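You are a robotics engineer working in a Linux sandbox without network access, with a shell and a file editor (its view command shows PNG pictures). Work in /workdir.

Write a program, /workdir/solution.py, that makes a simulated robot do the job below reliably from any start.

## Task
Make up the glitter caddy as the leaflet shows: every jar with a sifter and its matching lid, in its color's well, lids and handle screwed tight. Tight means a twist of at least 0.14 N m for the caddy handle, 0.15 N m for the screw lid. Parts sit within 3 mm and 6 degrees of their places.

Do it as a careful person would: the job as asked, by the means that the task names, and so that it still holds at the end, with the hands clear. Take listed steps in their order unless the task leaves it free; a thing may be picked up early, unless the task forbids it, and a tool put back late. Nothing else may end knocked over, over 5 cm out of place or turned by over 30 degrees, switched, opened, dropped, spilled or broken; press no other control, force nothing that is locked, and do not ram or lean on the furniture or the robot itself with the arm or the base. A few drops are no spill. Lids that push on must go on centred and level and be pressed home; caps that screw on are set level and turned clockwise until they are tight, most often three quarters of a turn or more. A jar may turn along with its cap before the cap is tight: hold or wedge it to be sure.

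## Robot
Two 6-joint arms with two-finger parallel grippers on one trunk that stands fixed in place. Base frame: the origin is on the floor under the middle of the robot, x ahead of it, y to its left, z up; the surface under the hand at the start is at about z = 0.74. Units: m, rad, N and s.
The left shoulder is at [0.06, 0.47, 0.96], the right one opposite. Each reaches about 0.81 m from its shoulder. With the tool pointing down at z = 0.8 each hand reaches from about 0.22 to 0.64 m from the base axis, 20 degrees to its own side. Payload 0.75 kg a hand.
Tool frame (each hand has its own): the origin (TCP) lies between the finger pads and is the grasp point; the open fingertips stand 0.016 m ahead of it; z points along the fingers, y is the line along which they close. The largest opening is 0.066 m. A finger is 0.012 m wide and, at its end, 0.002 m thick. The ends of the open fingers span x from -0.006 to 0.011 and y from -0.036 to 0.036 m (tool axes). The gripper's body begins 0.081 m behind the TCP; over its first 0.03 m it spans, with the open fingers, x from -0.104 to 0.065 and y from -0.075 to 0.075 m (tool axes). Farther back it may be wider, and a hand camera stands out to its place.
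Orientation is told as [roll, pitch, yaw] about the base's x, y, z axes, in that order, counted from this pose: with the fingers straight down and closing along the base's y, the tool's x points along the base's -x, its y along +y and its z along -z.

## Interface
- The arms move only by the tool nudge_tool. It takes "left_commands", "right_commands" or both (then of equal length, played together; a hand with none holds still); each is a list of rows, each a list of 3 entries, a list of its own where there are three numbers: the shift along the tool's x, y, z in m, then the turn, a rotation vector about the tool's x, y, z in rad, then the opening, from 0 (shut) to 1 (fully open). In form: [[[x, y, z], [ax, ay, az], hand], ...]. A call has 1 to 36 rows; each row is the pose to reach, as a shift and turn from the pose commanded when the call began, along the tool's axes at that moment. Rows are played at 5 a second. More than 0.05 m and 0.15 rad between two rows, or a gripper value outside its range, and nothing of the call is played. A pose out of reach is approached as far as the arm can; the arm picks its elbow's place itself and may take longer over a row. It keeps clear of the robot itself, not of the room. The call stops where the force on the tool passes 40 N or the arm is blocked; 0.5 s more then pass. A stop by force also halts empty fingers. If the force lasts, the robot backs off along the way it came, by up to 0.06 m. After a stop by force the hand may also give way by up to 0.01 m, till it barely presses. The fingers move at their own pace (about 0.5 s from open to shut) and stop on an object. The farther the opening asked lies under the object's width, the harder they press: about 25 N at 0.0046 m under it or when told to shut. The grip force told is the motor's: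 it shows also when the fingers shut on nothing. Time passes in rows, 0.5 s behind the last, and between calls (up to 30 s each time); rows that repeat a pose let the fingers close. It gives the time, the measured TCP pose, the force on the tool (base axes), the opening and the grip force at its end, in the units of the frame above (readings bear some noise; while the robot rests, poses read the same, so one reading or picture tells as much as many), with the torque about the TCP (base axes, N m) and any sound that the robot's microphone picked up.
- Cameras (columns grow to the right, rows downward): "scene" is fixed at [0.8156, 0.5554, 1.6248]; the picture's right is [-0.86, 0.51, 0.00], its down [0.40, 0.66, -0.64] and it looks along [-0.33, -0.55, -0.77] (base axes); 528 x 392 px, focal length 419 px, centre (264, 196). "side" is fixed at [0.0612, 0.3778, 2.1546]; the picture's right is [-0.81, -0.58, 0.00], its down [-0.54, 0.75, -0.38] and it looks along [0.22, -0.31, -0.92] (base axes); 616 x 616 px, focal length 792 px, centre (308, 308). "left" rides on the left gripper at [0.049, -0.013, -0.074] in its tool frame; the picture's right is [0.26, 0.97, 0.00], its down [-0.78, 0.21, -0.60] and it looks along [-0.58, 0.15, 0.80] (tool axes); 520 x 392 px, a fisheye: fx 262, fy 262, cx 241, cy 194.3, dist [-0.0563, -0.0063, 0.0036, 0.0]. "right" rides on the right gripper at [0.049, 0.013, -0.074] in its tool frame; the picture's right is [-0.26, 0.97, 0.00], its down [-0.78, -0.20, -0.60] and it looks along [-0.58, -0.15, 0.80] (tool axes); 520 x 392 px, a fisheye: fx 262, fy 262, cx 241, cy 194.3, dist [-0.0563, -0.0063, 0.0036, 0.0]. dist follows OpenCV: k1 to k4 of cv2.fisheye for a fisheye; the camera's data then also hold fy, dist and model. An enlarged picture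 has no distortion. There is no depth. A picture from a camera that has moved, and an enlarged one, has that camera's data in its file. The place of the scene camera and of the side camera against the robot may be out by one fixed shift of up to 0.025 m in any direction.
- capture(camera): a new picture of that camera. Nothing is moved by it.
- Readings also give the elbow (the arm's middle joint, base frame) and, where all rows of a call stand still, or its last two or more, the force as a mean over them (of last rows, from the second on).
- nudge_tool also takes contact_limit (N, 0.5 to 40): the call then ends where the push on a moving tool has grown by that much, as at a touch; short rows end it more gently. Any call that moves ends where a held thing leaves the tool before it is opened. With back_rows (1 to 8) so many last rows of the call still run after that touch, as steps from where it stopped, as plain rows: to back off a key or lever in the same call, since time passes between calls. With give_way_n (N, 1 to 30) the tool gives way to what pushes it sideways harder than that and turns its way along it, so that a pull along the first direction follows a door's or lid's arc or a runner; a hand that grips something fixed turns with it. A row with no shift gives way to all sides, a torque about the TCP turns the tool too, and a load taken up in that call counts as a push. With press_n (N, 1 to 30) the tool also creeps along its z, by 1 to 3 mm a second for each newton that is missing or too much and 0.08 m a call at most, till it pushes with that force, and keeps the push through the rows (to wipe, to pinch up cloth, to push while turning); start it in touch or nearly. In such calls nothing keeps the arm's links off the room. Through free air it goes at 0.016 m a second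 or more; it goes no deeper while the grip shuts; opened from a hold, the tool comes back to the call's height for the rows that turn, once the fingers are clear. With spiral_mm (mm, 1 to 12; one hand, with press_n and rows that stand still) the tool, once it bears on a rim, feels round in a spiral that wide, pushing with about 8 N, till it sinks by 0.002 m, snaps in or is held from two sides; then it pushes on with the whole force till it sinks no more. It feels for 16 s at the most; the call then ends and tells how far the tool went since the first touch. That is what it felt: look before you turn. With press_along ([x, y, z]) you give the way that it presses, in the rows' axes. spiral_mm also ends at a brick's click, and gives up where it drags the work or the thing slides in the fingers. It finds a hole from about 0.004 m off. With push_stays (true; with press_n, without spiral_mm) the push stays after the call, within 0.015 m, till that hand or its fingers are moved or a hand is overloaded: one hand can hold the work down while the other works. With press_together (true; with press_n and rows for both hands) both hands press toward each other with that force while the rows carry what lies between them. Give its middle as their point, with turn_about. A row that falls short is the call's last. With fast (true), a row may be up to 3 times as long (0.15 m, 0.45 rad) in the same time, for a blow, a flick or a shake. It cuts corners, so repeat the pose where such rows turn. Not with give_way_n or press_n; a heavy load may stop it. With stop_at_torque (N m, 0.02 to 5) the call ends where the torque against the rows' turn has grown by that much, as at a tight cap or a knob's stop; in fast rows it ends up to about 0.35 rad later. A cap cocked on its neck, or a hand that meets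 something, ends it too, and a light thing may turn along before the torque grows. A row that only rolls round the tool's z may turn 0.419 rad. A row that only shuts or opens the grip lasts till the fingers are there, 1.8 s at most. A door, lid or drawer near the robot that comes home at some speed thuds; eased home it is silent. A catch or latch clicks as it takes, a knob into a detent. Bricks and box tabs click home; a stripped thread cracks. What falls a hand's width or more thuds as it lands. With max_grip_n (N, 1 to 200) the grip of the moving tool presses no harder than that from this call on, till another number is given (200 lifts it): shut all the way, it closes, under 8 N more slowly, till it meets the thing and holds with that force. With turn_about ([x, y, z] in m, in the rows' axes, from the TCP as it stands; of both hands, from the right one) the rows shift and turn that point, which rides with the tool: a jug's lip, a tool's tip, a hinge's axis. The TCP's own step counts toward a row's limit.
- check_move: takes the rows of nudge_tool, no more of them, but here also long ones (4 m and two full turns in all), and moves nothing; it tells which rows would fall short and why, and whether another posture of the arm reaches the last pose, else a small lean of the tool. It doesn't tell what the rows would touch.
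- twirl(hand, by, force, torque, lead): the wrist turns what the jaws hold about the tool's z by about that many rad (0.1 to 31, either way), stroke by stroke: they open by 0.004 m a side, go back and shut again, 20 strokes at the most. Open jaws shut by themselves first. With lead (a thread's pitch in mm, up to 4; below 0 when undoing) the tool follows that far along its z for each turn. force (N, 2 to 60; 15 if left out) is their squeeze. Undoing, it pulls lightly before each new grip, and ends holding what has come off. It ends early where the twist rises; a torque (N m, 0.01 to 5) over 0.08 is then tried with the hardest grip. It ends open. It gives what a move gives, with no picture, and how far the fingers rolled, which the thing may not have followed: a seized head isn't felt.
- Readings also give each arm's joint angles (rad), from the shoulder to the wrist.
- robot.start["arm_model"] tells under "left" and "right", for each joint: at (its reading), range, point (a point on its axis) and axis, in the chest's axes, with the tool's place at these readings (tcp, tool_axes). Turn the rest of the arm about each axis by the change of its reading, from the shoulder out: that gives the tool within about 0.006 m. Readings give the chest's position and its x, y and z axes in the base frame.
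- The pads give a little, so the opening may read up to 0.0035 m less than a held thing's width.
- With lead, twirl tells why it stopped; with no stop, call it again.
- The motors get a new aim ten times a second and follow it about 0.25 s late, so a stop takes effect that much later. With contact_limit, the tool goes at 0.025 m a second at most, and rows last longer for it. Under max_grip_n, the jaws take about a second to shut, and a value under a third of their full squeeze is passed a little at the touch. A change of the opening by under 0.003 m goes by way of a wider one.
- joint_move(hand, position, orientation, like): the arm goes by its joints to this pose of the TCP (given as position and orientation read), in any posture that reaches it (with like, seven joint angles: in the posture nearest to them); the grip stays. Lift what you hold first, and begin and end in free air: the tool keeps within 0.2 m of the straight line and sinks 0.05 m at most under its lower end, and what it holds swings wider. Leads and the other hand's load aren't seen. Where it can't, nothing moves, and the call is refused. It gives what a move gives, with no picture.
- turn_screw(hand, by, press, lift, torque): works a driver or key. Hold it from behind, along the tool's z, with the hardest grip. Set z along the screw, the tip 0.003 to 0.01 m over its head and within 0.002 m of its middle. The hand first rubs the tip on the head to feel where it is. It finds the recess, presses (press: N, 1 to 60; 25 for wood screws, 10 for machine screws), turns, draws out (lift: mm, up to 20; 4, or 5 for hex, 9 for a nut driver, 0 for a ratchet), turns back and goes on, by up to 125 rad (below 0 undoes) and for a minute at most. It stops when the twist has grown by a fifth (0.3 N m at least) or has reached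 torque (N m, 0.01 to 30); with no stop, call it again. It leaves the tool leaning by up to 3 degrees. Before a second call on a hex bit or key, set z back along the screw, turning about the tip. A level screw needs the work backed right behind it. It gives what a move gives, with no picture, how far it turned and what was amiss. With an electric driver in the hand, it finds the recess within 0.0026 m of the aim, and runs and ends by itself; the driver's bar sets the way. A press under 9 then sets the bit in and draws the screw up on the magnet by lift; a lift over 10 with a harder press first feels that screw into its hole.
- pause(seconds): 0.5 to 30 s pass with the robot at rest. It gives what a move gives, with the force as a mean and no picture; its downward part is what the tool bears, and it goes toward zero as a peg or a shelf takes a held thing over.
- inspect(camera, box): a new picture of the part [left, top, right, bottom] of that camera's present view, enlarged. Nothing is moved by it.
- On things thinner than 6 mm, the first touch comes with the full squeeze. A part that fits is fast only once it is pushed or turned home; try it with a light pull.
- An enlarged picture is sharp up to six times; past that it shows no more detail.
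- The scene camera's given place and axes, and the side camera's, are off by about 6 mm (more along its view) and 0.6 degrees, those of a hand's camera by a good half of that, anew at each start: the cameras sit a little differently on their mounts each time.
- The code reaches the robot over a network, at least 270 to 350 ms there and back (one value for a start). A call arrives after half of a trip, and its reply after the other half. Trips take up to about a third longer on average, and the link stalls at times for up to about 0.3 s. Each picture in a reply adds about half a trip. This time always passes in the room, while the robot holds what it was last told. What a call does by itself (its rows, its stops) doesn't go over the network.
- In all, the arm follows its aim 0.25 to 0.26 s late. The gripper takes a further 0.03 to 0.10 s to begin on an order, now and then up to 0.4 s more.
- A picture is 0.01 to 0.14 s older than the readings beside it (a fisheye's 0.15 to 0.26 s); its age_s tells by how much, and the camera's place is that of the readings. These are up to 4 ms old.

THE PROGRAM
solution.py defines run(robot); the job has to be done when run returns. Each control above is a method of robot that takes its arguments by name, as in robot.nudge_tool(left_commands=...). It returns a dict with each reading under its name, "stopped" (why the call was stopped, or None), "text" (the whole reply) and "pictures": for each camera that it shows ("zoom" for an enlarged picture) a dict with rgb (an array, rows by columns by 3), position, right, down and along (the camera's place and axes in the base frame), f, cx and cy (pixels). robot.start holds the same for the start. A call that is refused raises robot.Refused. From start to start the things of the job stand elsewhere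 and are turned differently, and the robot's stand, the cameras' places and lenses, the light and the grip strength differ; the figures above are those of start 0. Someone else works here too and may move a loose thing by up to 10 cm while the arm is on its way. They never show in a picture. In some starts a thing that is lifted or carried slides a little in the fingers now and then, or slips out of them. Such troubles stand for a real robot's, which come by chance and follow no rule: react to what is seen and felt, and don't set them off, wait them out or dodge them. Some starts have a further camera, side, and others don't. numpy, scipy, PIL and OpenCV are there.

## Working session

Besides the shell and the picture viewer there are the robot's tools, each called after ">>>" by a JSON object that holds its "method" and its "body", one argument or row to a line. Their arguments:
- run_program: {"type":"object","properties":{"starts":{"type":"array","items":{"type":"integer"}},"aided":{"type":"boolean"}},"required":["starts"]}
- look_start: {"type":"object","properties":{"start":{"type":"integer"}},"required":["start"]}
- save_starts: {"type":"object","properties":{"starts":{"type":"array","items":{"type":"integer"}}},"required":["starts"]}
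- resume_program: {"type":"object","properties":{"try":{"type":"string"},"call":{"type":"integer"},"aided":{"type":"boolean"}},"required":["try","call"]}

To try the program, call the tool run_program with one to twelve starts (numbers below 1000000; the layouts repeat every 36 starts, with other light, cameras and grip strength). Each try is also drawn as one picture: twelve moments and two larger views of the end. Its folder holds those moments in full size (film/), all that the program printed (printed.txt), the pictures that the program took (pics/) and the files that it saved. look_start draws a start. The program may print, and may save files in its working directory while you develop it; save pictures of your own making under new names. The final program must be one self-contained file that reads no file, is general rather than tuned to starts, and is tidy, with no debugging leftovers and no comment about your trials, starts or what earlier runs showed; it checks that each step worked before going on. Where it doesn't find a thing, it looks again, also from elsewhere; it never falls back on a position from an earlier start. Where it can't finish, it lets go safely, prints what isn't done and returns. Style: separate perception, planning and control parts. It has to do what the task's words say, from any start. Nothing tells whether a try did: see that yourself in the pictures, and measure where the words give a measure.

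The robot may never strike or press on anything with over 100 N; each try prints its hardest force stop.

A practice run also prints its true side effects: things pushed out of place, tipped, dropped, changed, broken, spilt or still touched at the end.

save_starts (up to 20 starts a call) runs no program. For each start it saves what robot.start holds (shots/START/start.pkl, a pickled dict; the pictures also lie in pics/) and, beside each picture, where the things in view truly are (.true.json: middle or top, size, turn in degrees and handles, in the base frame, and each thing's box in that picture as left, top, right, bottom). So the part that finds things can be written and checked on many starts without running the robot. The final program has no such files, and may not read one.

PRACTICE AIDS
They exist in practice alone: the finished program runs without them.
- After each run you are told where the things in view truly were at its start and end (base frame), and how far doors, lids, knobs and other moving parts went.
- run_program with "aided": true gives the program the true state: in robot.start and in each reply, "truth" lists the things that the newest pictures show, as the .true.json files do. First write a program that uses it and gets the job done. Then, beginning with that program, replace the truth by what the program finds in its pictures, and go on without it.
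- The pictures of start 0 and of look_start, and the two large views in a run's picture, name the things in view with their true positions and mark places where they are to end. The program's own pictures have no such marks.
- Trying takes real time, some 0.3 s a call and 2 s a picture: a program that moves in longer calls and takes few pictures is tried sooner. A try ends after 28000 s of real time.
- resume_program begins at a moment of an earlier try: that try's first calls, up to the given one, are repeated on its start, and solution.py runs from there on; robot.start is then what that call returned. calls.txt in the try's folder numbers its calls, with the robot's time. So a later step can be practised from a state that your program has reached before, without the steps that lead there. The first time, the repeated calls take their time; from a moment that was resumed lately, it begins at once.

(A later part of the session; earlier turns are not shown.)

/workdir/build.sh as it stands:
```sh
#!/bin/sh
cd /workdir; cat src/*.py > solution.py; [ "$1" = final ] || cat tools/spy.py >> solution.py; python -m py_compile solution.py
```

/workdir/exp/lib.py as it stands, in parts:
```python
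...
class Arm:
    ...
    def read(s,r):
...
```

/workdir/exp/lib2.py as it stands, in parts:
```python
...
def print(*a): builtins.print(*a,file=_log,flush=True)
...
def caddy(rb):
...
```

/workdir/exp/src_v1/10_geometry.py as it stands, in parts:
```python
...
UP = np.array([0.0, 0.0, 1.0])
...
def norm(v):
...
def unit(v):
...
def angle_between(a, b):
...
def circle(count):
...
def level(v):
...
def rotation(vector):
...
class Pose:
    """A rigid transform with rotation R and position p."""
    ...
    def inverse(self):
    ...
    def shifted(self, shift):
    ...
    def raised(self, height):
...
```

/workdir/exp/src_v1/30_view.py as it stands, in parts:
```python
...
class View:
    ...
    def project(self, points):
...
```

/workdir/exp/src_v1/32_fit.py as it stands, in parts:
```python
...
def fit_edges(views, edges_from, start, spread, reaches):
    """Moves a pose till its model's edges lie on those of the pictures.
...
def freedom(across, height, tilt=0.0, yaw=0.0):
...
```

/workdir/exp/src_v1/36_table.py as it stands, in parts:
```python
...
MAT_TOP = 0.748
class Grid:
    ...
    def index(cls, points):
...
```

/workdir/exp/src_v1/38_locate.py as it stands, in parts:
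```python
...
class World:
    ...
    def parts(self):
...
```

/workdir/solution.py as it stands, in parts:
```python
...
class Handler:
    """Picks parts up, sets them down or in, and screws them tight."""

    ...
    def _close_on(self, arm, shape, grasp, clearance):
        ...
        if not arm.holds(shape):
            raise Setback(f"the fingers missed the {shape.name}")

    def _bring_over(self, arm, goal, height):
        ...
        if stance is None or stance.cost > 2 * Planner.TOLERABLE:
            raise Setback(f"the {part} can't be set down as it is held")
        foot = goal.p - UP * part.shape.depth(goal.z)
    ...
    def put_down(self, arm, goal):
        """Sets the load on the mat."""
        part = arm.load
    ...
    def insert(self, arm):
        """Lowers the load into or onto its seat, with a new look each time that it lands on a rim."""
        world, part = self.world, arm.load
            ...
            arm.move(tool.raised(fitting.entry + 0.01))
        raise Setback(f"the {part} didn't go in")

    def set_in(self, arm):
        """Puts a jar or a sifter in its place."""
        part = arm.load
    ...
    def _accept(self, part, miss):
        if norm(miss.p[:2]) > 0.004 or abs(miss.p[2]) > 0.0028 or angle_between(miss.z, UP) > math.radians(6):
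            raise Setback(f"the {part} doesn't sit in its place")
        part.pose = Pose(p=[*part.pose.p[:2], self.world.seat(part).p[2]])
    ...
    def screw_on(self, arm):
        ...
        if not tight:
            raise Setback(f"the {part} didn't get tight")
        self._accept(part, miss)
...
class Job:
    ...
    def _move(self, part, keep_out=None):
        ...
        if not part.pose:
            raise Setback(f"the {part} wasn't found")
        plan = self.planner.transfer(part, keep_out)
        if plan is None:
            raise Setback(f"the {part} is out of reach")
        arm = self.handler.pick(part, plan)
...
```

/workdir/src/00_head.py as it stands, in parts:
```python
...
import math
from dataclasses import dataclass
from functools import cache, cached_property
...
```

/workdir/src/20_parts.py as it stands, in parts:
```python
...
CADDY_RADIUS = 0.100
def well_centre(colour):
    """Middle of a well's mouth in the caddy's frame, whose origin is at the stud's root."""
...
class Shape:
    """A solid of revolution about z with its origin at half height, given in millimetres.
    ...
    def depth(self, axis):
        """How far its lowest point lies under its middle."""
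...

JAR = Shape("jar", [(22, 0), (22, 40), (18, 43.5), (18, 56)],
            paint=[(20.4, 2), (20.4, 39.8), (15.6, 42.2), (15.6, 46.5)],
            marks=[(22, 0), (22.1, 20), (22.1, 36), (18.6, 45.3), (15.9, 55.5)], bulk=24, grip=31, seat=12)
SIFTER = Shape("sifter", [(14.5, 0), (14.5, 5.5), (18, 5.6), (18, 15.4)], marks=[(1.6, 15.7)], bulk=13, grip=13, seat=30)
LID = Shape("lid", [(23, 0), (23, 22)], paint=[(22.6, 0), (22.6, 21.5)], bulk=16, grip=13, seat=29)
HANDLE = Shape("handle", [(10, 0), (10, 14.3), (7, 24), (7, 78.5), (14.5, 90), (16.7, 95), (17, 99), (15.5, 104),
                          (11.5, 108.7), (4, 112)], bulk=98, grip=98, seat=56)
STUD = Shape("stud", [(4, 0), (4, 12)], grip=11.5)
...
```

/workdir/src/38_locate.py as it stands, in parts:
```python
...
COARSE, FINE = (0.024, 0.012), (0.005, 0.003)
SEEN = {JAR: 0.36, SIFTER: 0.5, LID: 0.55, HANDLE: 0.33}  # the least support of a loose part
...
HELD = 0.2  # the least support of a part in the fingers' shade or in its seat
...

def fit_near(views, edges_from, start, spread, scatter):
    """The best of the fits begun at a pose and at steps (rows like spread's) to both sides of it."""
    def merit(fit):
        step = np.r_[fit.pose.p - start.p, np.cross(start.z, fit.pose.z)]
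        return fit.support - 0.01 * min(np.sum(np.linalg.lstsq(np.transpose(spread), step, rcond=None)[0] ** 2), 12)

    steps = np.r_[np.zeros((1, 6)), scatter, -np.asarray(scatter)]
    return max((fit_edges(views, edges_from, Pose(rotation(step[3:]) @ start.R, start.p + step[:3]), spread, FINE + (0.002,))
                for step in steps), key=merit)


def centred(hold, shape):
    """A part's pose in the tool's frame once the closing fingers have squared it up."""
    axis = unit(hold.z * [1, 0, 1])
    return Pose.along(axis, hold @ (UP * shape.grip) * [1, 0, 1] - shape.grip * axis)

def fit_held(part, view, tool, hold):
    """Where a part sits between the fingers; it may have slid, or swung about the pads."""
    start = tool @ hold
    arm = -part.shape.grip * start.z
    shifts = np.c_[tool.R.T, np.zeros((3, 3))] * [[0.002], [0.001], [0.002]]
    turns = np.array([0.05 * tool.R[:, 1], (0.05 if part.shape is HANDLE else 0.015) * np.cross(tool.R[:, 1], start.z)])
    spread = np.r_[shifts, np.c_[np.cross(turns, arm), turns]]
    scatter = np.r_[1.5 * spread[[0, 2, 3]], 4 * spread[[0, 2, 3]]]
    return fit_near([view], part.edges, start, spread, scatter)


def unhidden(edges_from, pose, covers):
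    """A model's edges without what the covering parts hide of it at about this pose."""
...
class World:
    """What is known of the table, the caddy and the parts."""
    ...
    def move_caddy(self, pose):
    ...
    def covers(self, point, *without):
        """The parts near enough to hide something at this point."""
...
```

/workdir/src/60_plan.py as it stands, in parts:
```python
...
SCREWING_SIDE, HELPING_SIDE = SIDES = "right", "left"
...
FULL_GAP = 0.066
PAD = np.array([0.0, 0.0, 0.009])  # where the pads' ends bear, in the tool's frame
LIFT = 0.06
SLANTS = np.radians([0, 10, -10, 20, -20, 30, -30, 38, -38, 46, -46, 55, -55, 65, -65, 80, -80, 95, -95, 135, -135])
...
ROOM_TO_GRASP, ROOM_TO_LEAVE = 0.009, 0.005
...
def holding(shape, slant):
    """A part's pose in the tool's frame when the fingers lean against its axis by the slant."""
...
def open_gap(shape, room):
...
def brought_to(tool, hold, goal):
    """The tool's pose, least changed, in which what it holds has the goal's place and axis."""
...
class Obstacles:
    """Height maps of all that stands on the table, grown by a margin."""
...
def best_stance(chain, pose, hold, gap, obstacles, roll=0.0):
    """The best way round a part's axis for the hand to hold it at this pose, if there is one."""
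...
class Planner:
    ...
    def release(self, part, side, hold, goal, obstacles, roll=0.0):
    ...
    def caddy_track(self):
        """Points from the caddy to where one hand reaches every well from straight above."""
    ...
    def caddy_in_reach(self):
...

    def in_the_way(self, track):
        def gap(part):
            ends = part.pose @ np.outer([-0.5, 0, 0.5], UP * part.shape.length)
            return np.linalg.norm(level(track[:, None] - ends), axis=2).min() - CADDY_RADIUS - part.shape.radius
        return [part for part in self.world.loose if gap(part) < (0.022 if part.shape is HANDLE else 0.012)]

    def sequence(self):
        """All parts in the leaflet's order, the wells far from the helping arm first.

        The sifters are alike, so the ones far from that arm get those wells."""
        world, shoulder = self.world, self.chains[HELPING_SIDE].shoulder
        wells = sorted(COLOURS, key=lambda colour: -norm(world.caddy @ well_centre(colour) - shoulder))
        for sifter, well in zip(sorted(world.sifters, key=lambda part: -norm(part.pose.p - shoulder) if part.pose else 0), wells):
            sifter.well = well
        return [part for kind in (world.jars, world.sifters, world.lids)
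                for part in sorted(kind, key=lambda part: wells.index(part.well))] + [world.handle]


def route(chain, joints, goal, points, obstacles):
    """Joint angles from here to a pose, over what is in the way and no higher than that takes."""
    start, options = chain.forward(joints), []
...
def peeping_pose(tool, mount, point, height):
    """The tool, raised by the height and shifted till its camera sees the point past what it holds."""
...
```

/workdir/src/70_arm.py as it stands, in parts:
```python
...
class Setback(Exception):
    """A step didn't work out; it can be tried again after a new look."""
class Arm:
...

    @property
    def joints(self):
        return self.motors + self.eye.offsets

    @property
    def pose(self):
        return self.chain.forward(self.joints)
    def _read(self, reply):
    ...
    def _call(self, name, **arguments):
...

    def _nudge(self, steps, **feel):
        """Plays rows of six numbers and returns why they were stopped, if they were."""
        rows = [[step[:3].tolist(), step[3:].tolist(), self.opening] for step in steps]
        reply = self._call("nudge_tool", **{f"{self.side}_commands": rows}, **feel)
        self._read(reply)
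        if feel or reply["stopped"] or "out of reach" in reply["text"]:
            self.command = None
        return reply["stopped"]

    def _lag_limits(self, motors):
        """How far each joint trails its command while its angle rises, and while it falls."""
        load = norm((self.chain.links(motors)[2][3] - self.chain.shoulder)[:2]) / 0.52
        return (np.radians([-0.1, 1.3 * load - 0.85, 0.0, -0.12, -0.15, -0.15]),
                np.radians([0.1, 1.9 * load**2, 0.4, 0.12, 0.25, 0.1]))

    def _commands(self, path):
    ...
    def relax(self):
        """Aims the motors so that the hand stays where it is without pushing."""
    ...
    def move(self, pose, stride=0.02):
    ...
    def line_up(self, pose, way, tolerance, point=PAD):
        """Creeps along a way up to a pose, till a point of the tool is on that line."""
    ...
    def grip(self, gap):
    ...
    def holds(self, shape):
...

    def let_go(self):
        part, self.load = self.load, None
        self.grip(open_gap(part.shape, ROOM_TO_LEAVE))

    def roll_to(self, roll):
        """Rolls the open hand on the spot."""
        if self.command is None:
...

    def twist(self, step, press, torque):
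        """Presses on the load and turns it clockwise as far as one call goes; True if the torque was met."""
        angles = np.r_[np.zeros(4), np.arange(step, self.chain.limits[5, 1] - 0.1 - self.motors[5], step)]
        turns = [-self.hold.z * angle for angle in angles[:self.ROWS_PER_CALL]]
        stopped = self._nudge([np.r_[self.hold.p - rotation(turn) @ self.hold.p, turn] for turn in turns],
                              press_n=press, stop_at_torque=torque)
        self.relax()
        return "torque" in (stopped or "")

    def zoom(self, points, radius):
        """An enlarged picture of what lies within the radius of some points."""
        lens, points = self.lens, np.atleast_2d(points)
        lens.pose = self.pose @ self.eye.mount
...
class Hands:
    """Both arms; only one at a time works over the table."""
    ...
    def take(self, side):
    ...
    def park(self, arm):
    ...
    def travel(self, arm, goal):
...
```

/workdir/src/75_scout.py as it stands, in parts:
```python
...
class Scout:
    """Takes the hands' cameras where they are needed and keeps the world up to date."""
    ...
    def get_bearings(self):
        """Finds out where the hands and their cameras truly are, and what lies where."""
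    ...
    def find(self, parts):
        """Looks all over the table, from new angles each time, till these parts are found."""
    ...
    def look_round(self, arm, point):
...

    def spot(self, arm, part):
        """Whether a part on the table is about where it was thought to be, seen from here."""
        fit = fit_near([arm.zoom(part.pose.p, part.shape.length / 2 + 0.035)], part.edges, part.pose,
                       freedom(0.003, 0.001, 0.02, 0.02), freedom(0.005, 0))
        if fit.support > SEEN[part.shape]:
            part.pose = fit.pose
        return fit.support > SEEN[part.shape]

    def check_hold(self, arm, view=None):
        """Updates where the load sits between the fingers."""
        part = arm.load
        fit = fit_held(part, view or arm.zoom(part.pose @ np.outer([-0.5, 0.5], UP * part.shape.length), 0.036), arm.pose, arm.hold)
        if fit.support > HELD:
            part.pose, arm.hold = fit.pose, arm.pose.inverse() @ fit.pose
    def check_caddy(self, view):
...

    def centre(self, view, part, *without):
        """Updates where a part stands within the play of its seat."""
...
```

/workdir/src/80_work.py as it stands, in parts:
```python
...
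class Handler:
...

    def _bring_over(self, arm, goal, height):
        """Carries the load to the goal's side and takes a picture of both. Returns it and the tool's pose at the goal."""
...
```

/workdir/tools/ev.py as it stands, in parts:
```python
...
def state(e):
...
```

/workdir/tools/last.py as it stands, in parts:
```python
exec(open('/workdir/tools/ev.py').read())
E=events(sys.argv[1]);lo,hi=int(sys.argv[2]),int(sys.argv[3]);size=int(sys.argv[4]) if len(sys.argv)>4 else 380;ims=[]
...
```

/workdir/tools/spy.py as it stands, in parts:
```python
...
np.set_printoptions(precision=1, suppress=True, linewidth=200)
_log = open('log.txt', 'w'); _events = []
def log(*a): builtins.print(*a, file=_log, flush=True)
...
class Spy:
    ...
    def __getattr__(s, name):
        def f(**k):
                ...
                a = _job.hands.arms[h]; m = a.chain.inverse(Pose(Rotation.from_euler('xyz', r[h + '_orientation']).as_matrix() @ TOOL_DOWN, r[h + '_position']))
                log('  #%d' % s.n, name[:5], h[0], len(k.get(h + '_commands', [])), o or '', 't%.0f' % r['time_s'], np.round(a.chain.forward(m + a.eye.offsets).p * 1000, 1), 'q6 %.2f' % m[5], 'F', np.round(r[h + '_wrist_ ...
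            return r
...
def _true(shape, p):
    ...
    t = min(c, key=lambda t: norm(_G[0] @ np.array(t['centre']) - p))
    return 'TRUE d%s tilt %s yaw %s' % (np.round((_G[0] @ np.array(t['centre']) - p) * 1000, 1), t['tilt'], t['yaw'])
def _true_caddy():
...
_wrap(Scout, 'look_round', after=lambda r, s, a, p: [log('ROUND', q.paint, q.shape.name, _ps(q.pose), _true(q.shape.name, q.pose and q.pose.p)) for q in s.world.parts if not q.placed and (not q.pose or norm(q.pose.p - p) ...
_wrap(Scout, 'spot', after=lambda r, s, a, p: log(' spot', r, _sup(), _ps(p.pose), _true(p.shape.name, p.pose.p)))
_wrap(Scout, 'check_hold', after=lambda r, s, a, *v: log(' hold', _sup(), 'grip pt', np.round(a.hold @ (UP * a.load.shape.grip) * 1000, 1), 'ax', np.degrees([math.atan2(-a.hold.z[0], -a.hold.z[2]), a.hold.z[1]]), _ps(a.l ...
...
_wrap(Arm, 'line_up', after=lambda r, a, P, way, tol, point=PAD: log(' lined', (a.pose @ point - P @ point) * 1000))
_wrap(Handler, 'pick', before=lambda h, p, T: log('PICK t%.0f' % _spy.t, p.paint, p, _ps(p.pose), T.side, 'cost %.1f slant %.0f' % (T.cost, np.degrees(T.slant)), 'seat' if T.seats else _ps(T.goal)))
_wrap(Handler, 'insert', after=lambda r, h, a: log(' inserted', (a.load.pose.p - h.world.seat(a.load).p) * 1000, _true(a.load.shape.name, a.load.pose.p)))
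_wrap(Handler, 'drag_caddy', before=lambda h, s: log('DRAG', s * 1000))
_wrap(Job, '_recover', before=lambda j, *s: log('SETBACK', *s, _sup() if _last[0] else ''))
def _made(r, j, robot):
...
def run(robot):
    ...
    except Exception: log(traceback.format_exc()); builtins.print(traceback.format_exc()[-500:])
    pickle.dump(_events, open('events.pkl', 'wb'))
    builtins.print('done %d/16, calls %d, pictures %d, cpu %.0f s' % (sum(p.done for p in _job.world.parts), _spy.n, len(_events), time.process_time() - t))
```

View /workdir/view/a.png

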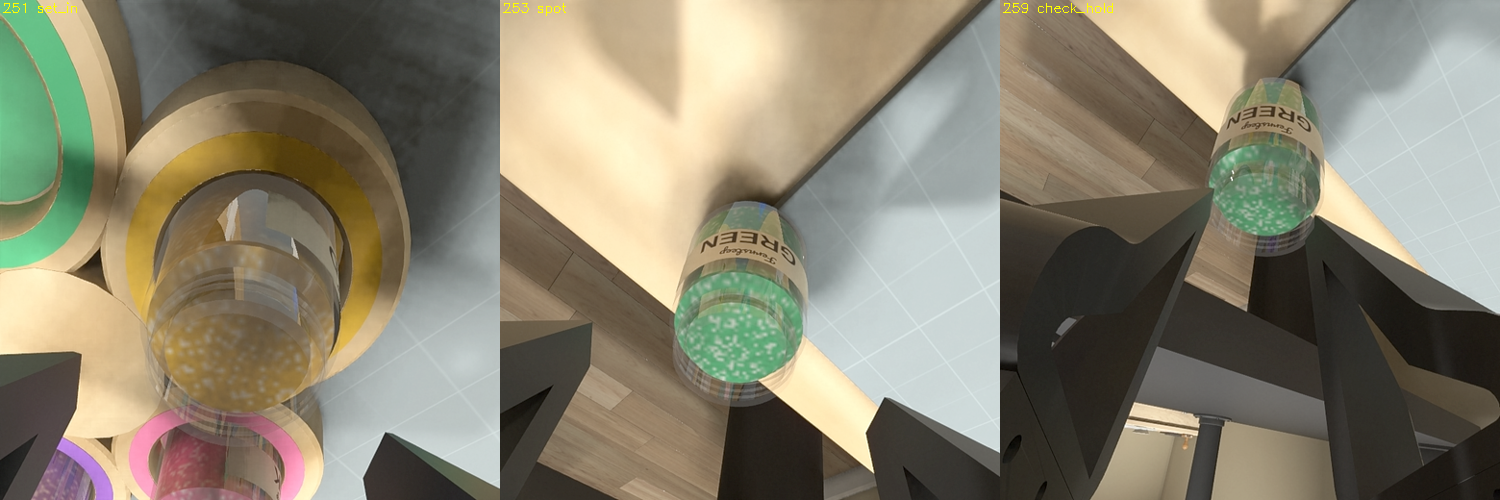

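```bash
cd /workdir && cat > tools/jar.py <<'EOF'
exec(open('/workdir/tools/ev.py').read())
def jarcases(runs):
    C=[]
    for run in runs:
        for e in events(run):
            if not e['caddy'] or not e['truth']: continue
            who=e['who'][-1];v,W=state(e);G=P_(e['G']);tool=P_(e['tool'])
            T=[t for t in e['truth'] if 'jar' in t['name']]
            if len(T)!=5: continue
            load=W.parts[e['load']] if e['load'] is not None else None
            for jar,t in zip(W.jars,T):
                p=G@np.array(t['centre'])+UP*(W.caddy.p[2]-.7703)
                if not jar.pose or t['tilt']>2 or norm(jar.pose.p-p)>.008: continue
                if jar is load: kind='held';P=Pose(jar.pose.R,p)
                elif who=='spot' and not jar.placed and norm(v.project(p)-260)<60: kind='spot';P=Pose(p=p)
                elif jar.placed and not any(s.placed and s.well==jar.well for s in W.sifters) and ((who=='set_in' and norm(v.project(p)-260)<60) or (load and load.shape is SIFTER and load.well==jar.well and who=='_bring_over' and norm(tool.p-p)<.1)): kind='well' if who=='set_in' else 'peep';P=Pose(p=p)
                else: continue
                C.append((kind,v,jar.paint,P,W.covers(p,jar) if kind in('well','peep') else []))
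    return C
def mk(x): return Shape('jar',[(22,0),(22,40),(18,43.5),(18,56)],paint=[(x[0],x[1]),(x[0],x[2]),(x[3],x[4]),(x[3],x[5])],marks=np.reshape(x[6:],(-1,2)).tolist())
def ev(C,x,z=0):
    sh=mk(x);return [fit_edges([v],unhidden(partial(shape_edges,sh,paint),P,cov),P,freedom(.0015,z),(.003,.002)) for k,v,paint,P,cov in C]
def report(C,x):
    for z in (0,.003):
        F=ev(C,x,z)
        for kind in ('spot','held','well','peep'):
            R=[]
            for c,f in zip(C,F):
                if c[0]==kind: a=unit(level(c[3].p-c[1].pose.p));d=(f.pose.p-c[3].p)*1000;R.append([d@a,d@np.cross(UP,a),d[2],f.support])
            print(z,kind,len(R),np.mean(R,0),np.std(R,0),'minsup %.2f'%np.min(R,0)[3])
X0=[20.4,2,39.8,15.6,42.2,46.5,22,0,22.1,20,22.1,36,18.6,45.3,15.9,55.5]
EOF
cat > tools/j1.py <<'EOF'
exec(open('/workdir/tools/jar.py').read())
C=jarcases(['022_start18','022_start7']);report(C,X0)
F=ev(C,X0);ims=[]
for kind in ('spot','held','well','peep'):
    for c,f in [(c,f) for c,f in zip(C,F) if c[0]==kind][1:4]: ims.append(crop(c[1],JAR,c[2],f.pose,380,'%s %.2f'%(kind,f.support),r=.036,edges=unhidden(partial(shape_edges,JAR,c[2]),c[3],c[4])))
mont(ims,'view/a.png',4)
EOF
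python tools/j1.py
```

```text
0 spot 12 [ 0.15 -0.06  0.    0.46] [0.34 0.34 0.   0.07] minsup 0.25
0 held 24 [0.1  0.14 0.   0.33] [0.66 0.52 0.   0.09] minsup 0.13
0 well 5 [ 0.03 -0.06  0.    0.48] [0.84 0.15 0.   0.14] minsup 0.28
0 peep 5 [-0.52 -0.05  0.    0.43] [0.63 0.26 0.   0.16] minsup 0.22
0.003 spot 12 [-0.66 -0.09  1.48  0.52] [0.21 0.33 0.51 0.06] minsup 0.39
0.003 held 24 [-0.55  0.2   1.05  0.46] [0.73 0.51 0.9  0.09] minsup 0.23
0.003 well 5 [-0.19 -0.1   0.93  0.5 ] [0.69 0.19 0.85 0.14] minsup 0.32
0.003 peep 5 [-0.67 -0.03  1.11  0.45] [0.5  0.28 0.48 0.16] minsup 0.26
```

View /workdir/view/a.png

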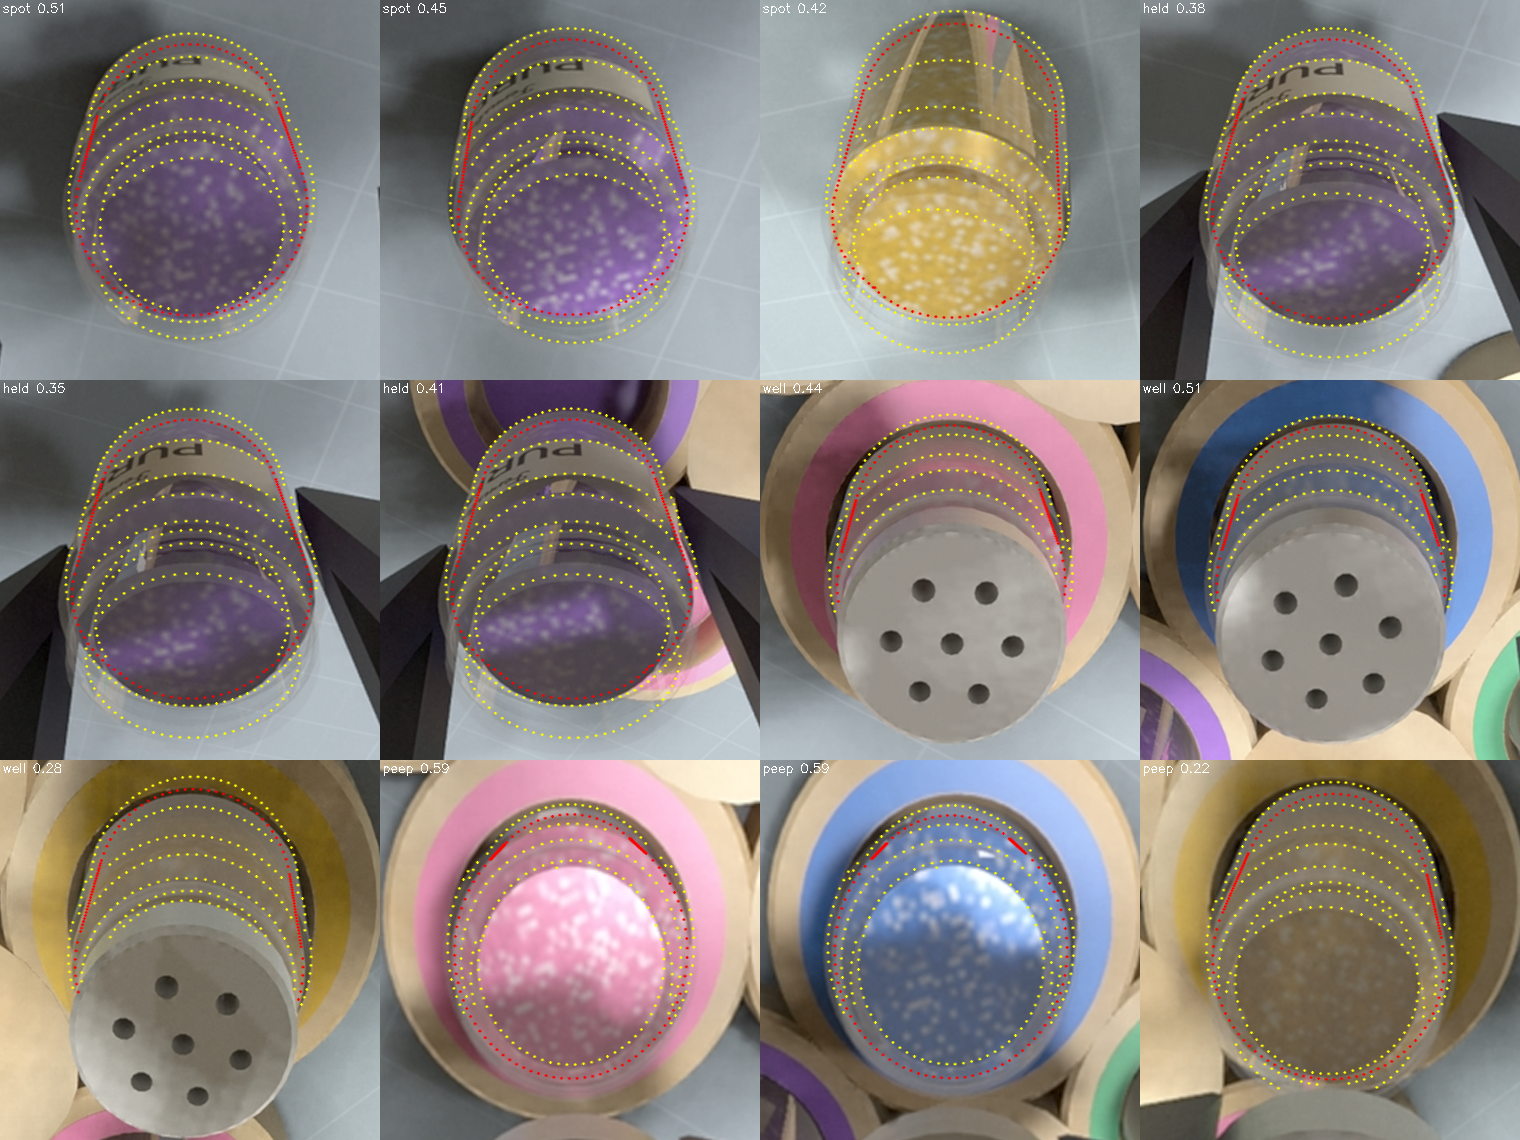

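```bash
cd /workdir && python - <<'EOF'
s=open('tools/jar.py').read()
s=s.replace("elif jar.placed and not any(s.placed and s.well==jar.well for s in W.sifters) and ((who=='set_in' and norm","elif not any(s.placed and s.well==jar.well for s in W.sifters) and ((who=='set_in' and not jar.placed and norm")
open('tools/jar.py','w').write(s)
EOF
cat > tools/j2.py <<'EOF'
exec(open('/workdir/tools/jar.py').read())
C=jarcases(sys.argv[1:]);x=list(X0)
def score(x):
    sh=mk(x);return np.mean([fit_edges([v],unhidden(partial(shape_edges,sh,paint),P,cov),f.pose,freedom(.0005,0),(.0015,)).support for (k,v,paint,P,cov),f in zip(C,F)])
for rnd in range(2):
    F=ev(C,x);best=score(x)
    for i in (3,5,0,2,4,1,6,7,8,9,10,11,12,13,14,15):
        rad=i in (0,3,6,8,10,12,14);b=x[i]
        for d in ((-.5,-.2,.2,.5) if rad else (-2,-.7,.7,2)):
            y=list(x);y[i]=round(b+d,2);s=score(y)
            if s>best: best,x=s,y
    print(best,x,flush=True)
report(C,x)
EOF
time python tools/j2.py 022_start18 022_start7
```

```text
0.46288404890425644 [20.9, 2.7, 40.5, 15.8, 44.2, 47.2, 22, 0, 22.6, 20, 22.3, 36, 18.6, 44.6, 15.7, 56.2]
0.47790515349897894 [20.9, 2.7, 40.5, 15.8, 44.2, 47.2, 22.2, 0, 22.6, 20, 22.5, 36, 18.6, 44.6, 15.9, 56.2]
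0 spot 12 [-0.15 -0.12  0.    0.54] [0.35 0.35 0.   0.07] minsup 0.41
0 held 24 [0.24 0.19 0.   0.5 ] [0.79 0.45 0.   0.09] minsup 0.33
0 well 8 [0.26 0.21 0.   0.58] [0.63 0.34 0.   0.13] minsup 0.41
0 peep 5 [-0.26  0.01  0.    0.42] [0.41 0.3  0.   0.14] minsup 0.26
0.003 spot 12 [ 0.45 -0.11 -1.01  0.58] [0.25 0.34 0.62 0.07] minsup 0.41
0.003 held 24 [0.21 0.21 0.04 0.54] [0.62 0.51 0.53 0.07] minsup 0.35
0.003 well 8 [ 0.43  0.22 -0.34  0.59] [0.64 0.34 0.2  0.12] minsup 0.42
0.003 peep 5 [-0.23  0.01 -0.9   0.44] [0.39 0.29 0.68 0.15] minsup 0.26
real	0m56.426s
user	0m55.294s
sys	0m0.311s
```

```bash
cd /workdir && for s in 18 7; do awk '/DRAG/{f=1} f&&/PICK/{exit} f' runs/022_start$s/log.txt | cut -c1-130 | tail -n 10; done
```

```text
 lined [-1.2 -1.9  6.9]
  #75 nudge r 4  t155 [494.1 -69.6 789.9] q6 0.03 F [-7 -8  2] Tz -0.02 gap 25.6/0  
  #76 nudge r 2  t156 [494.5 -69.6 789.9] q6 0.03 F [-8 -8  3] Tz 0.00 gap 6.9/33  
  #77 nudge r 13  t160 [384.  -82.4 789.9] q6 0.21 F [ 8  7 -1] Tz -0.03 gap 6.9/33  
 caddy sup 0.77 vis 1.00 step [-118.5   -5.5    0.     0. ] TRUE d[ 8.7 -3.2 -0.6 -1.6]
  #78 nudge r 2  t161 [377.3 -78.4 789.6] q6 0.20 F [ 4  5 -2] Tz 0.04 gap 25.9/0  
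  #79 nudge r 6  t163 [375.2 -81.1 843.6] q6 0.20 F [ 0  1 -5] Tz 0.03 gap 25.9/0  
  #80 nudge r 6  t165 [365.7 -81.8 960.4] q6 0.09 F [-6 -7 -2] Tz -0.04 gap 65.9/0  
  #81 zoom ['find_caddy_again', 'look']
 caddy sup 0.79 vis 1.00 step [ 7.7 -3.3 -0.  -1.7] TRUE d[-0.   0.1 -0.6  0.2]
 lined [-1.5 -2.7  6.6]
  #138 nudge r 3  t279 [529.6 -47.3 793. ] q6 -0.00 F [-9 -7  2] Tz -0.05 gap 26.1/0  
  #139 nudge r 2  t280 [529.8 -47.7 793. ] q6 -0.00 F [-8 -8  1] Tz 0.02 gap 7.0/33  
  #140 nudge r 15  t284 [ 422.2 -122.6  793.2] q6 0.04 F [8 7 0] Tz -0.01 gap 7.0/33  
 caddy sup 0.80 vis 0.96 step [-111.9  -72.9    0.     0. ] TRUE d[ 5.  -1.4 -1.5  0.1]
  #141 nudge r 2  t286 [ 419.8 -122.   792.3] q6 0.03 F [ 3  3 -3] Tz 0.06 gap 25.8/0  
  #142 nudge r 6  t288 [ 416.9 -123.   845.9] q6 0.05 F [ 1  1 -6] Tz -0.03 gap 25.8/0  
  #143 nudge r 6  t290 [ 405.  -125.3  967. ] q6 0.08 F [-6 -7 -2] Tz 0.05 gap 65.8/0  
  #144 zoom ['find_caddy_again', 'look']
 caddy sup 0.79 vis 1.00 step [ 4.3 -1.1 -0.   0.1] TRUE d[ 0.7 -0.4 -1.5  0. ]
```

```bash
cd /workdir && cat > tools/ed.py <<'EOF'
def sub(f,a,b):
    f='/workdir/'+f;s=open(f).read(); assert s.count(a)>=1,(f,a); open(f,'w').write(s.replace(a,b,1))
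def between(f,a,b,new):
    f='/workdir/'+f;s=open(f).read();i=s.index(a);j=s.index(b,i+1) if b else len(s);open(f,'w').write(s[:i]+new+s[j:])
EOF
python - <<'EOF'
exec(open('/workdir/tools/ed.py').read())
between('src/20_parts.py','JAR = Shape','SIFTER = ','''JAR = Shape("jar", [(22.5, 0), (22.5, 41), (18, 44), (18, 56)],
            paint=[(20.8, 2.7), (20.8, 40.5), (15.8, 44.2), (15.8, 47.1)],
            marks=[(22.2, 0), (22.5, 20), (22.5, 36), (18.6, 44.6), (15.9, 56)], bulk=24, grip=31, seat=12)
''')
between('src/38_locate.py','def fit_near(','def centred(','''def fit_near(views, edges_from, start, spread, scatter):
    """The best of the fits begun at a pose and at steps (rows like spread's) to both sides of it."""
    def merit(fit):
        step = np.r_[fit.pose.p - start.p, np.cross(start.z, fit.pose.z)]
        surprise = np.sum(np.linalg.lstsq(np.transpose(spread), step, rcond=None)[0] ** 2)
        return fit.support * min(1.0, 1.25 * fit.visible / max(fits[0].visible, 0.01)) - 0.008 * min(surprise, 10)

    steps = np.r_[np.zeros((1, 6)), scatter, -np.asarray(scatter)]
    fits = [fit_edges(views, edges_from, Pose(rotation(step[3:]) @ start.R, start.p + step[:3]), spread, FINE + (0.002,))
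            for step in steps]
    return max(fits, key=merit)


''')
between('src/38_locate.py','def fit_held(','def unhidden(','''def fit_held(part, view, tool, hold):
    """Where a part sits between the fingers; it may have slid, sunk, or swung about the pads."""
    start, closing = tool @ hold, tool.R[:, 1]
    shifts = np.c_[tool.R.T, np.zeros((3, 3))] * [[0.002], [0.001], [0.002]]
    turns = np.array([0.06 * closing, (0.05 if part.shape is HANDLE else 0.015) * np.cross(closing, start.z)])
    spread = np.r_[shifts, np.c_[np.cross(turns, start.p - tool @ PAD), turns]]
    sinking = np.outer(np.arange(0.014, min(0.035, 0.75 * part.shape.length), 0.006), np.r_[unit(UP - closing * closing[2]), 0, 0, 0])
    scatter = np.r_[1.5 * spread[[0, 2, 3]], 4 * spread[[0, 2, 3]], 7 * spread[[3]], sinking]
    return fit_near([view], part.edges, start, spread, scatter)


''')
between('src/70_arm.py','    def _nudge(','    def _lag_limits','''    def _nudge(self, steps, **feel):
        """Plays rows of six numbers and returns why they were stopped, if they were."""
        rows = [[step[:3].tolist(), step[3:].tolist(), self.opening] for step in steps]
        reply = self._call("nudge_tool", **{f"{self.side}_commands": rows}, **feel)
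        self._read(self._call("pause", seconds=1.0) if reply["stopped"] and not feel else reply)
        if feel or reply["stopped"] or "out of reach" in reply["text"]:
            self.command = None
        if self.load and not self.holds(self.load.shape):
            part, self.load = self.load, None
            if not part.placed:
                part.pose = None
            raise Setback(f"the {part} slipped out of the fingers")
        return reply["stopped"]

''')
sub('src/70_arm.py','''    def let_go(self):
        part, self.load = self.load, None
        self.grip(open_gap(part.shape, ROOM_TO_LEAVE))
''','''    def let_go(self):
        if self.command is None:
            self.relax()
        part, self.load = self.load, None
        self.grip(open_gap(part.shape, ROOM_TO_LEAVE) if part else self.gap + 2 * ROOM_TO_GRASP)
''')
between('src/70_arm.py','    def twist(','    def zoom(','''    def twist(self, step, press, torque):
        """Presses on the load and turns it clockwise as far as one call goes; True if the torque was met."""
        start = self.load.pose
        angles = np.r_[np.zeros(4), np.arange(step, self.chain.limits[5, 1] - 0.1 - self.motors[5], step)]
        pivot = level(self.hold.p)
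        steps = [np.r_[pivot - rotation(UP * angle) @ pivot, UP * angle] for angle in angles[:self.ROWS_PER_CALL]]
        stopped = self._nudge(steps, press_n=press, stop_at_torque=torque)
        if self.load.pose.p[2] > start.p[2] + 0.005:  # the robot has backed off, with all that hangs on the thread
            self.move(brought_to(self.pose, self.hold, start), 0.005)
        return "torque" in (stopped or "")

''')
between('src/75_scout.py','    def spot(','    def check_hold(','''    def spot(self, arm, part):
        """Makes sure from here that a loose part is about where it was thought to be, else looks for it."""
        world, last = self.world, part.spot
        edges = unhidden(part.edges, part.pose, world.covers(last, part))
        fit = fit_near([arm.zoom(part.ends, 0.04)], edges, part.pose, freedom(0.003, 0.0015, 0.03, 0.03), freedom(0.005, 0.006))
        if fit.support > SEEN[part.shape]:
            part.pose = fit.pose
            return True
        part.pose = None
        self.look_round(arm, last)
        return False

''')
sub('src/75_scout.py','''        fit = fit_held(part, view or arm.zoom(part.pose @ np.outer([-0.5, 0.5], UP * part.shape.length), 0.036), arm.pose, arm.hold)
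''','''        fit = fit_held(part, view or arm.zoom(part.ends, 0.04), arm.pose, arm.hold)
''')
between('src/75_scout.py','    def centre(',None,'''    def centre(self, view, part):
        """Updates where a part stands within the play of its seat."""
        edges = unhidden(part.edges, part.pose, self.world.covers(part.pose.p, part, *self.world.under(part)))
        fit = fit_near([view], edges, part.pose, freedom(0.001, 0.0003), freedom(0.0015, 0))
        if fit.support > HELD:
            part.pose = Pose(p=[*fit.pose.p[:2], part.pose.p[2]])

    def measure(self, view, part):
        """How far a part that has been let go is off its seat; it may stand high or askew."""
        edges = unhidden(part.edges, part.pose, self.world.covers(part.pose.p, part, *self.world.under(part)))
        fit = fit_near([view], edges, Pose(p=part.pose.p), freedom(0.002, 0.003, 0.04), freedom(0.003, 0.005, 0.12))
        if fit.support < HELD:
            part.pose, part.placed = None, False
            raise Setback(f"the {part} isn't where it was put")
        part.pose = fit.pose
        return self.world.seat(part).inverse() @ fit.pose


''')
sub('src/20_parts.py','''    @property
    def cloud(self):''','''    @property
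    def ends(self):
        return self.pose @ np.outer([-0.5, 0.5], UP * self.shape.length)

    @property
    def cloud(self):''')
between('src/60_plan.py','    def in_the_way(','    def sequence(','''    def in_the_way(self, track):
        def gap(part):
            return np.linalg.norm(level(track[:, None] - [*part.ends, part.pose.p]), axis=2).min() - CADDY_RADIUS - part.shape.radius
        return [part for part in self.world.loose if gap(part) < (0.022 if part.shape is HANDLE else 0.012)]

''')
between('src/60_plan.py','    def sequence(','def route(','''    def sequence(self):
        """All parts in the leaflet's order, each kind beginning with the well that is hardest to reach.

        The sifters are alike, so those near the helping arm are given the wells near it."""
        world, helper, screwer = self.world, self.chains[HELPING_SIDE].shoulder, self.chains[SCREWING_SIDE].shoulder
        jars = sorted(world.jars, key=lambda jar: -norm(world.seat(jar).p - helper))
        sifters = sorted(world.sifters, key=lambda sifter: -norm(sifter.pose.p - helper) if sifter.pose else 0)
        for sifter, jar in zip(sifters, jars):
            sifter.well = jar.well
        lids = sorted(world.lids, key=lambda lid: -norm(world.caddy @ well_centre(lid.well) - screwer))
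        return [*jars, *sifters, *lids, world.handle]


''')
sub('src/00_head.py','from dataclasses','from collections import Counter\nfrom dataclasses')
sub('tools/spy.py','''                log('  #%d' % s.n, name[:5]''','''                _moves.append((s.n, h, name, len(k.get(h + '_commands', [])), a.motors, a.command, m, bool(o), a.load and a.load.shape.name, [f.name for f in traceback.extract_stack() if f.name != 'g'][-7:-3]))
                log('  #%d' % s.n, name[:5]''')
sub('tools/spy.py','_events = []','_events = []; _moves = []')
sub('tools/spy.py',"    pickle.dump(_events, open('events.pkl', 'wb'))","    pickle.dump(_events, open('events.pkl', 'wb')); pickle.dump(_moves, open('moves.pkl', 'wb'))")
sub('tools/spy.py',"lambda r, s, a, p: log(' spot', r, _sup(), _ps(p.pose), _true(p.shape.name, p.pose.p))","lambda r, s, a, p: log(' spot', r, _sup(), _ps(p.pose), _true(p.shape.name, p.pose and p.pose.p))")
sub('tools/spy.py',"_wrap(Job, '_recover', before=lambda j, *s: log('SETBACK', *s, _sup() if _last[0] else ''))","_setbacks = []\ndef _sb(s, *a): Exception.__init__(s, *a); _setbacks.append(a[0]); log('SETBACK #%d' % _spy.n, *a, _sup() if _last[0] else '')\nSetback.__init__ = _sb")
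sub('tools/spy.py',"cpu %.0f s' % (sum(p.done for p in _job.world.parts), _spy.n, len(_events), time.process_time() - t))","cpu %.0f s, setbacks %d' % (sum(p.done for p in _job.world.parts), _spy.n, len(_events), time.process_time() - t, len(_setbacks)))")
sub('tools/spy.py',"    return 'TRUE d%s tilt","    if shape == 'lid' and norm(_G[0] @ np.array(t['centre']) - p) > .04: return ''\n    return 'TRUE d%s tilt")
EOF
cat > src/80_work.py <<'EOF'
# ======================================================================
# Control: handling the parts
# ======================================================================

@dataclass(frozen=True)
class Fitting:
    """How a part goes into its place; heights are over its seat."""
    rims: tuple  # where it lands if it is off centre
    rest: float = 0.0  # where it comes to rest without being turned
    strokes: int = 0  # of the wrist, till its thread is home
    torque: float = 0.0


FITTINGS = {JAR: Fitting((0.017,)), SIFTER: Fitting((0.0056,)),
            LID: Fitting((0.021, 0.0095), 0.005, 2, 0.15), HANDLE: Fitting((0.012,), 0.004, 5, 0.14)}


class Handler:
    """Picks parts up, sets them down or in, and screws them tight."""

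    START_ROLL = -2.6

    def __init__(self, hands, world, planner, scout):
        self.hands, self.world, self.planner, self.scout = hands, world, planner, scout

    def transfer(self, part, keep_out=None):
        """Takes a part to its seat or, where one grasp can't do that, to a better spot."""
        self.scout.find([part])
        plan = part.pose and self.planner.transfer(part, keep_out)
        if not plan:
            raise Setback(f"the {part} is out of reach" if part.pose else f"the {part} wasn't found")
        arm = self.hands.take(plan.side)
        if not self.pick(arm, part, plan):
            return
        if not plan.seats:
            self.put_down(arm, plan.goal)
        elif FITTINGS[part.shape].strokes:
            self.start_thread(arm)
        else:
            self.set_in(arm)

    def pick(self, arm, part, plan):
        """Looks at a part from close by, then grasps and lifts it; False if it isn't there."""
        arm.opening = 1.0
        self.hands.travel(arm, plan.grasp @ Pose(p=[0.02 * (plan.grasp.z[2] < -0.95), 0, -0.065]))
        if not self.scout.spot(arm, part):
            return False
        self._close_on(arm, part.shape, brought_to(plan.grasp, holding(part.shape, plan.slant), part.pose))
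        arm.load, arm.hold = part, centred(arm.pose.inverse() @ part.pose, part.shape)
        arm.move(arm.pose.raised(LIFT))
        self.scout.check_hold(arm)
        return True

    def _close_on(self, arm, shape, grasp):
        if norm(arm.pose.p - grasp.p) > 0.03:
            arm.opening = open_gap(shape, ROOM_TO_GRASP) / FULL_GAP
            arm.move(grasp.shifted(-0.037 * grasp.z))
        arm.line_up(grasp.shifted(-0.001 * grasp.z), grasp.z, 0.0012)
        arm.move(grasp, 0.01)
        arm.grip(0.0)
        if not arm.holds(shape):
            raise Setback(f"the fingers missed the {shape.name}")

    def _bring_over(self, arm, goal, height):
        """Carries the load up to the goal; returns a picture of both and the tool's pose at the goal."""
        part = arm.load
        roll = self.START_ROLL if FITTINGS[part.shape].strokes else arm.joints[5]
        stance = self.planner.release(part, arm.side, arm.hold, goal, Obstacles(self.world, part, *self.world.under(part)), roll)
        if stance is None or stance.cost > 2 * Planner.TOLERABLE:
            raise Setback(f"the {part} can't be set down as it is held")
        foot = goal.p - UP * part.shape.depth(goal.z)
        self.hands.travel(arm, peeping_pose(stance.tool, arm.eye.mount, foot, height))
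        view = arm.zoom([foot, part.spot], 0.04)
        self.scout.check_hold(arm, view)
        return view, stance.tool

    def put_down(self, arm, goal):
        """Sets the load on the mat."""
        part = arm.load
        _, tool = self._bring_over(arm, goal, 0.04)
        tool = brought_to(tool, arm.hold, goal)
        arm.move(tool.raised(0.01))
        arm.move(tool.raised(-0.001), 0.006)
        self._leave(arm)
        self.scout.spot(arm, part)

    def _leave(self, arm):
        arm.let_go()
        arm.move(arm.pose.raised(LIFT))

    def insert(self, arm):
        """Lowers the load into or onto its seat, with a new look each time that it lands on a rim."""
        world, part = self.world, arm.load
        fitting, under = FITTINGS[part.shape], world.under(part)
        top = max([other.cloud[:, 2].max() for other in world.parts if other.placed] + [world.caddy.p[2] + STUD.length])
        for shift in (np.zeros(3), np.zeros(3), *0.001 * circle(3)):
            seat = world.seat(part)
            view, tool = self._bring_over(arm, seat, top + 0.014 + part.shape.length / 2 - seat.p[2])
            if fitting.strokes and (norm(arm.hold.z[:2]) > 0.08 or norm((arm.hold @ (UP * part.shape.grip))[:2]) > 0.0045):
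                raise Setback(f"the {part} sits askew in the fingers")
            self.scout.check_caddy(view)
            if under:
                self.scout.centre(view, under[-1])
                shift = shift + 0.6 * level(under[-1].pose.p - under[0].pose.p)
            if self._lower(arm, brought_to(tool, arm.hold, world.seat(part).shifted(shift))):
                return
        raise Setback(f"the {part} didn't go in")

    def _lower(self, arm, home):
        """Lowers the load past each rim in turn; False, and back above them, if it landed on one."""
        fitting, foot = FITTINGS[arm.load.shape], arm.hold @ (-UP * arm.load.shape.length / 2)
        arm.move(home.raised(max(arm.pose.p[2] - home.p[2] - 0.004, fitting.rims[0] + 0.012)))
        arm.line_up(home.raised(fitting.rims[0] + 0.001), -UP, 0.0006, foot)
        for rim in fitting.rims:
            arm.move(home.raised(rim - 0.006), 0.005)
            if arm.pose.p[2] - home.p[2] > rim - 0.002:
                arm.move(home.raised(fitting.rims[0] + 0.01))
                return False
        if fitting.rest < fitting.rims[-1] - 0.008:
            arm.move(home.raised(fitting.rest), 0.005)
        return True

    def set_in(self, arm):
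        """Puts a jar or a sifter in its place."""
        part = arm.load
        self.insert(arm)
        self._leave(arm)
        self._accept(arm, part)

    def _accept(self, arm, part):
        view = arm.zoom(part.ends, 0.05)
        self.scout.check_caddy(view)
        miss = self.scout.measure(view, part)
        if norm(miss.p[:2]) > 0.004 or miss.p[2] > 0.0028 or angle_between(miss.z, UP) > math.radians(6):
            raise Setback(f"the {part} doesn't sit in its place")
        part.pose = Pose(p=[*part.pose.p[:2], self.world.seat(part).p[2]])
        part.placed = part.done = True

    def start_thread(self, arm):
        self.insert(arm)
        arm.load.placed = True
        arm.twist(0.145, 4.0, 0.12)
        arm.let_go()

    def tighten(self, part):
        """Runs a lid or the handle home, stroke by stroke, and twists it tight."""
        arm, fitting, snug = self.hands.take(SCREWING_SIDE), FITTINGS[part.shape], False
        for stroke in range(1, fitting.strokes + 5):
            height = self._take_anew(arm, part)
            if snug or stroke >= fitting.strokes + (0 if height < 0.0015 else 2):
                # Pressed into its well, a jar can't turn along; the press is what the grip will bear.
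                press = min(16.0, 0.55 * arm.squeeze) if part.shape is LID else 4.0
                if arm.twist(0.05, press, fitting.torque + 0.035):
                    self._leave(arm)
                    self._accept(arm, part)
                    return
            else:
                snug = arm.twist(0.145, 4.0, 0.12)
            arm.let_go()
        raise Setback(f"the {part} didn't get tight")

    def _take_anew(self, arm, part):
        """Grips a part on its thread with the wrist wound back; returns how high it still stands."""
        hold = holding(part.shape, 0.0)
        if norm(arm.pose @ hold.p - part.pose.p) < 0.02:
            arm.roll_to(self.START_ROLL)
        else:
            obstacles = Obstacles(self.world, part, *self.world.under(part))
            stance = self.planner.release(part, arm.side, hold, Pose(p=part.pose.p), obstacles, self.START_ROLL)
            if stance is None:
                raise Setback(f"the {part} is out of reach")
            self.hands.travel(arm, stance.tool.raised(0.045))
        miss = self.scout.measure(arm.zoom(part.ends, 0.036), part)
        self._close_on(arm, part.shape, brought_to(arm.pose, hold, Pose(p=part.pose.p)))
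        arm.load, arm.hold = part, hold
        return miss.p[2]

    def drag_caddy(self, station):
        """Slides the caddy over the mat by its stud."""
        world, arm = self.world, self.hands.take(SCREWING_SIDE)
        stud, obstacles = Pose(p=world.caddy.p + UP * STUD.length / 2), Obstacles(world, STUD, above=0.0)
        stances = [best_stance(arm.chain, stud, holding(STUD, slant), open_gap(STUD, ROOM_TO_GRASP), obstacles) for slant in SLANTS]
        stance = min(filter(None, stances), key=lambda stance: stance.cost, default=None)
        if stance is None:
            raise Setback("the caddy is out of reach")
        self.hands.travel(arm, stance.tool.shifted(-0.08 * stance.tool.z))
        self.scout.check_caddy(arm.zoom(world.caddy.p, CADDY_RADIUS))
        grasp = stance.tool.shifted(level(world.caddy.p - stud.p))
        self._close_on(arm, STUD, grasp)
        for share in (0.9, 1.0):
            arm.move(grasp.shifted(share * level(station - world.caddy.p)), 0.012)
        world.move_caddy(world.caddy.shifted(level(arm.pose.p - grasp.p)))
        arm.relax()
        self._leave(arm)
        self.scout.find_caddy_again(arm)

    def clear(self, arm):
        """Empties a hand after a setback, without dropping anything, and lifts it away."""
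        if arm.load and not arm.load.placed:
            arm.move(arm.pose.raised(0.02))
            self.scout.check_hold(arm)
            goal = self.planner.put_down(arm.load, arm.side, arm.hold)
            if goal is None:
                raise Setback(f"there is no place to put the {arm.load} down")
            self.put_down(arm, goal)
        elif arm.opening == 0.0:
            self._leave(arm)


EOF
cat > src/90_job.py <<'EOF'
# ======================================================================
# Control: the job
# ======================================================================

class Job:
    TRIES = 10  # for each part, and for the caddy

    def __init__(self, robot):
        self.world = World()
        self.hands = Hands(robot, self.world)
        self.planner = Planner(self.world, {side: arm.chain for side, arm in self.hands.arms.items()})
        self.scout = Scout(self.hands, self.world)
        self.handler = Handler(self.hands, self.world, self.planner, self.scout)
        self.tries = Counter()

    def assemble(self):
        self.scout.get_bearings()
        self.scout.find(self.world.parts)
        while not self.planner.caddy_in_reach():
            self._attempt("caddy", self._fetch_caddy)
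        for part in self.planner.sequence():
            while not part.done:
                self._attempt(part, self.handler.tighten if part.placed else self.handler.transfer, part)

    def _fetch_caddy(self):
        track = self.planner.caddy_track()
        for part in self.planner.in_the_way(track):
            self.handler.transfer(part, track)
        if not self.planner.in_the_way(track):
            self.handler.drag_caddy(track[-1])

    def _attempt(self, subject, step, *arguments):
        self.tries[subject] += 1
        if self.tries[subject] > self.TRIES:
            raise Setback(f"too many tries with the {subject}")
        try:
            step(*arguments)
        except Setback:
            self._attempt(subject, self._recover, self.hands.working)

    def _recover(self, arm):
        place = np.array([*arm.pose.p[:2], MAT_TOP])
        self.handler.clear(arm)
        if norm(level(place - self.world.caddy.p)) < 2 * CADDY_RADIUS:
            self.scout.find_caddy_again(arm)
        self.scout.look_round(arm, place)


def run(robot):
    job = Job(robot)
    try:
        job.assemble()
    except Setback as setback:
        print(f"Stopped: {setback}.")
    for arm in job.hands.arms.values():
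        job.handler.clear(arm)
        job.hands.park(arm)
EOF
python - <<'EOF'
exec(open('/workdir/tools/ed.py').read())
sub('tools/spy.py',"before=lambda h, p, T: log('PICK","before=lambda h, a, p, T: log('PICK")
EOF
./build.sh
```

```text
(no output)
```

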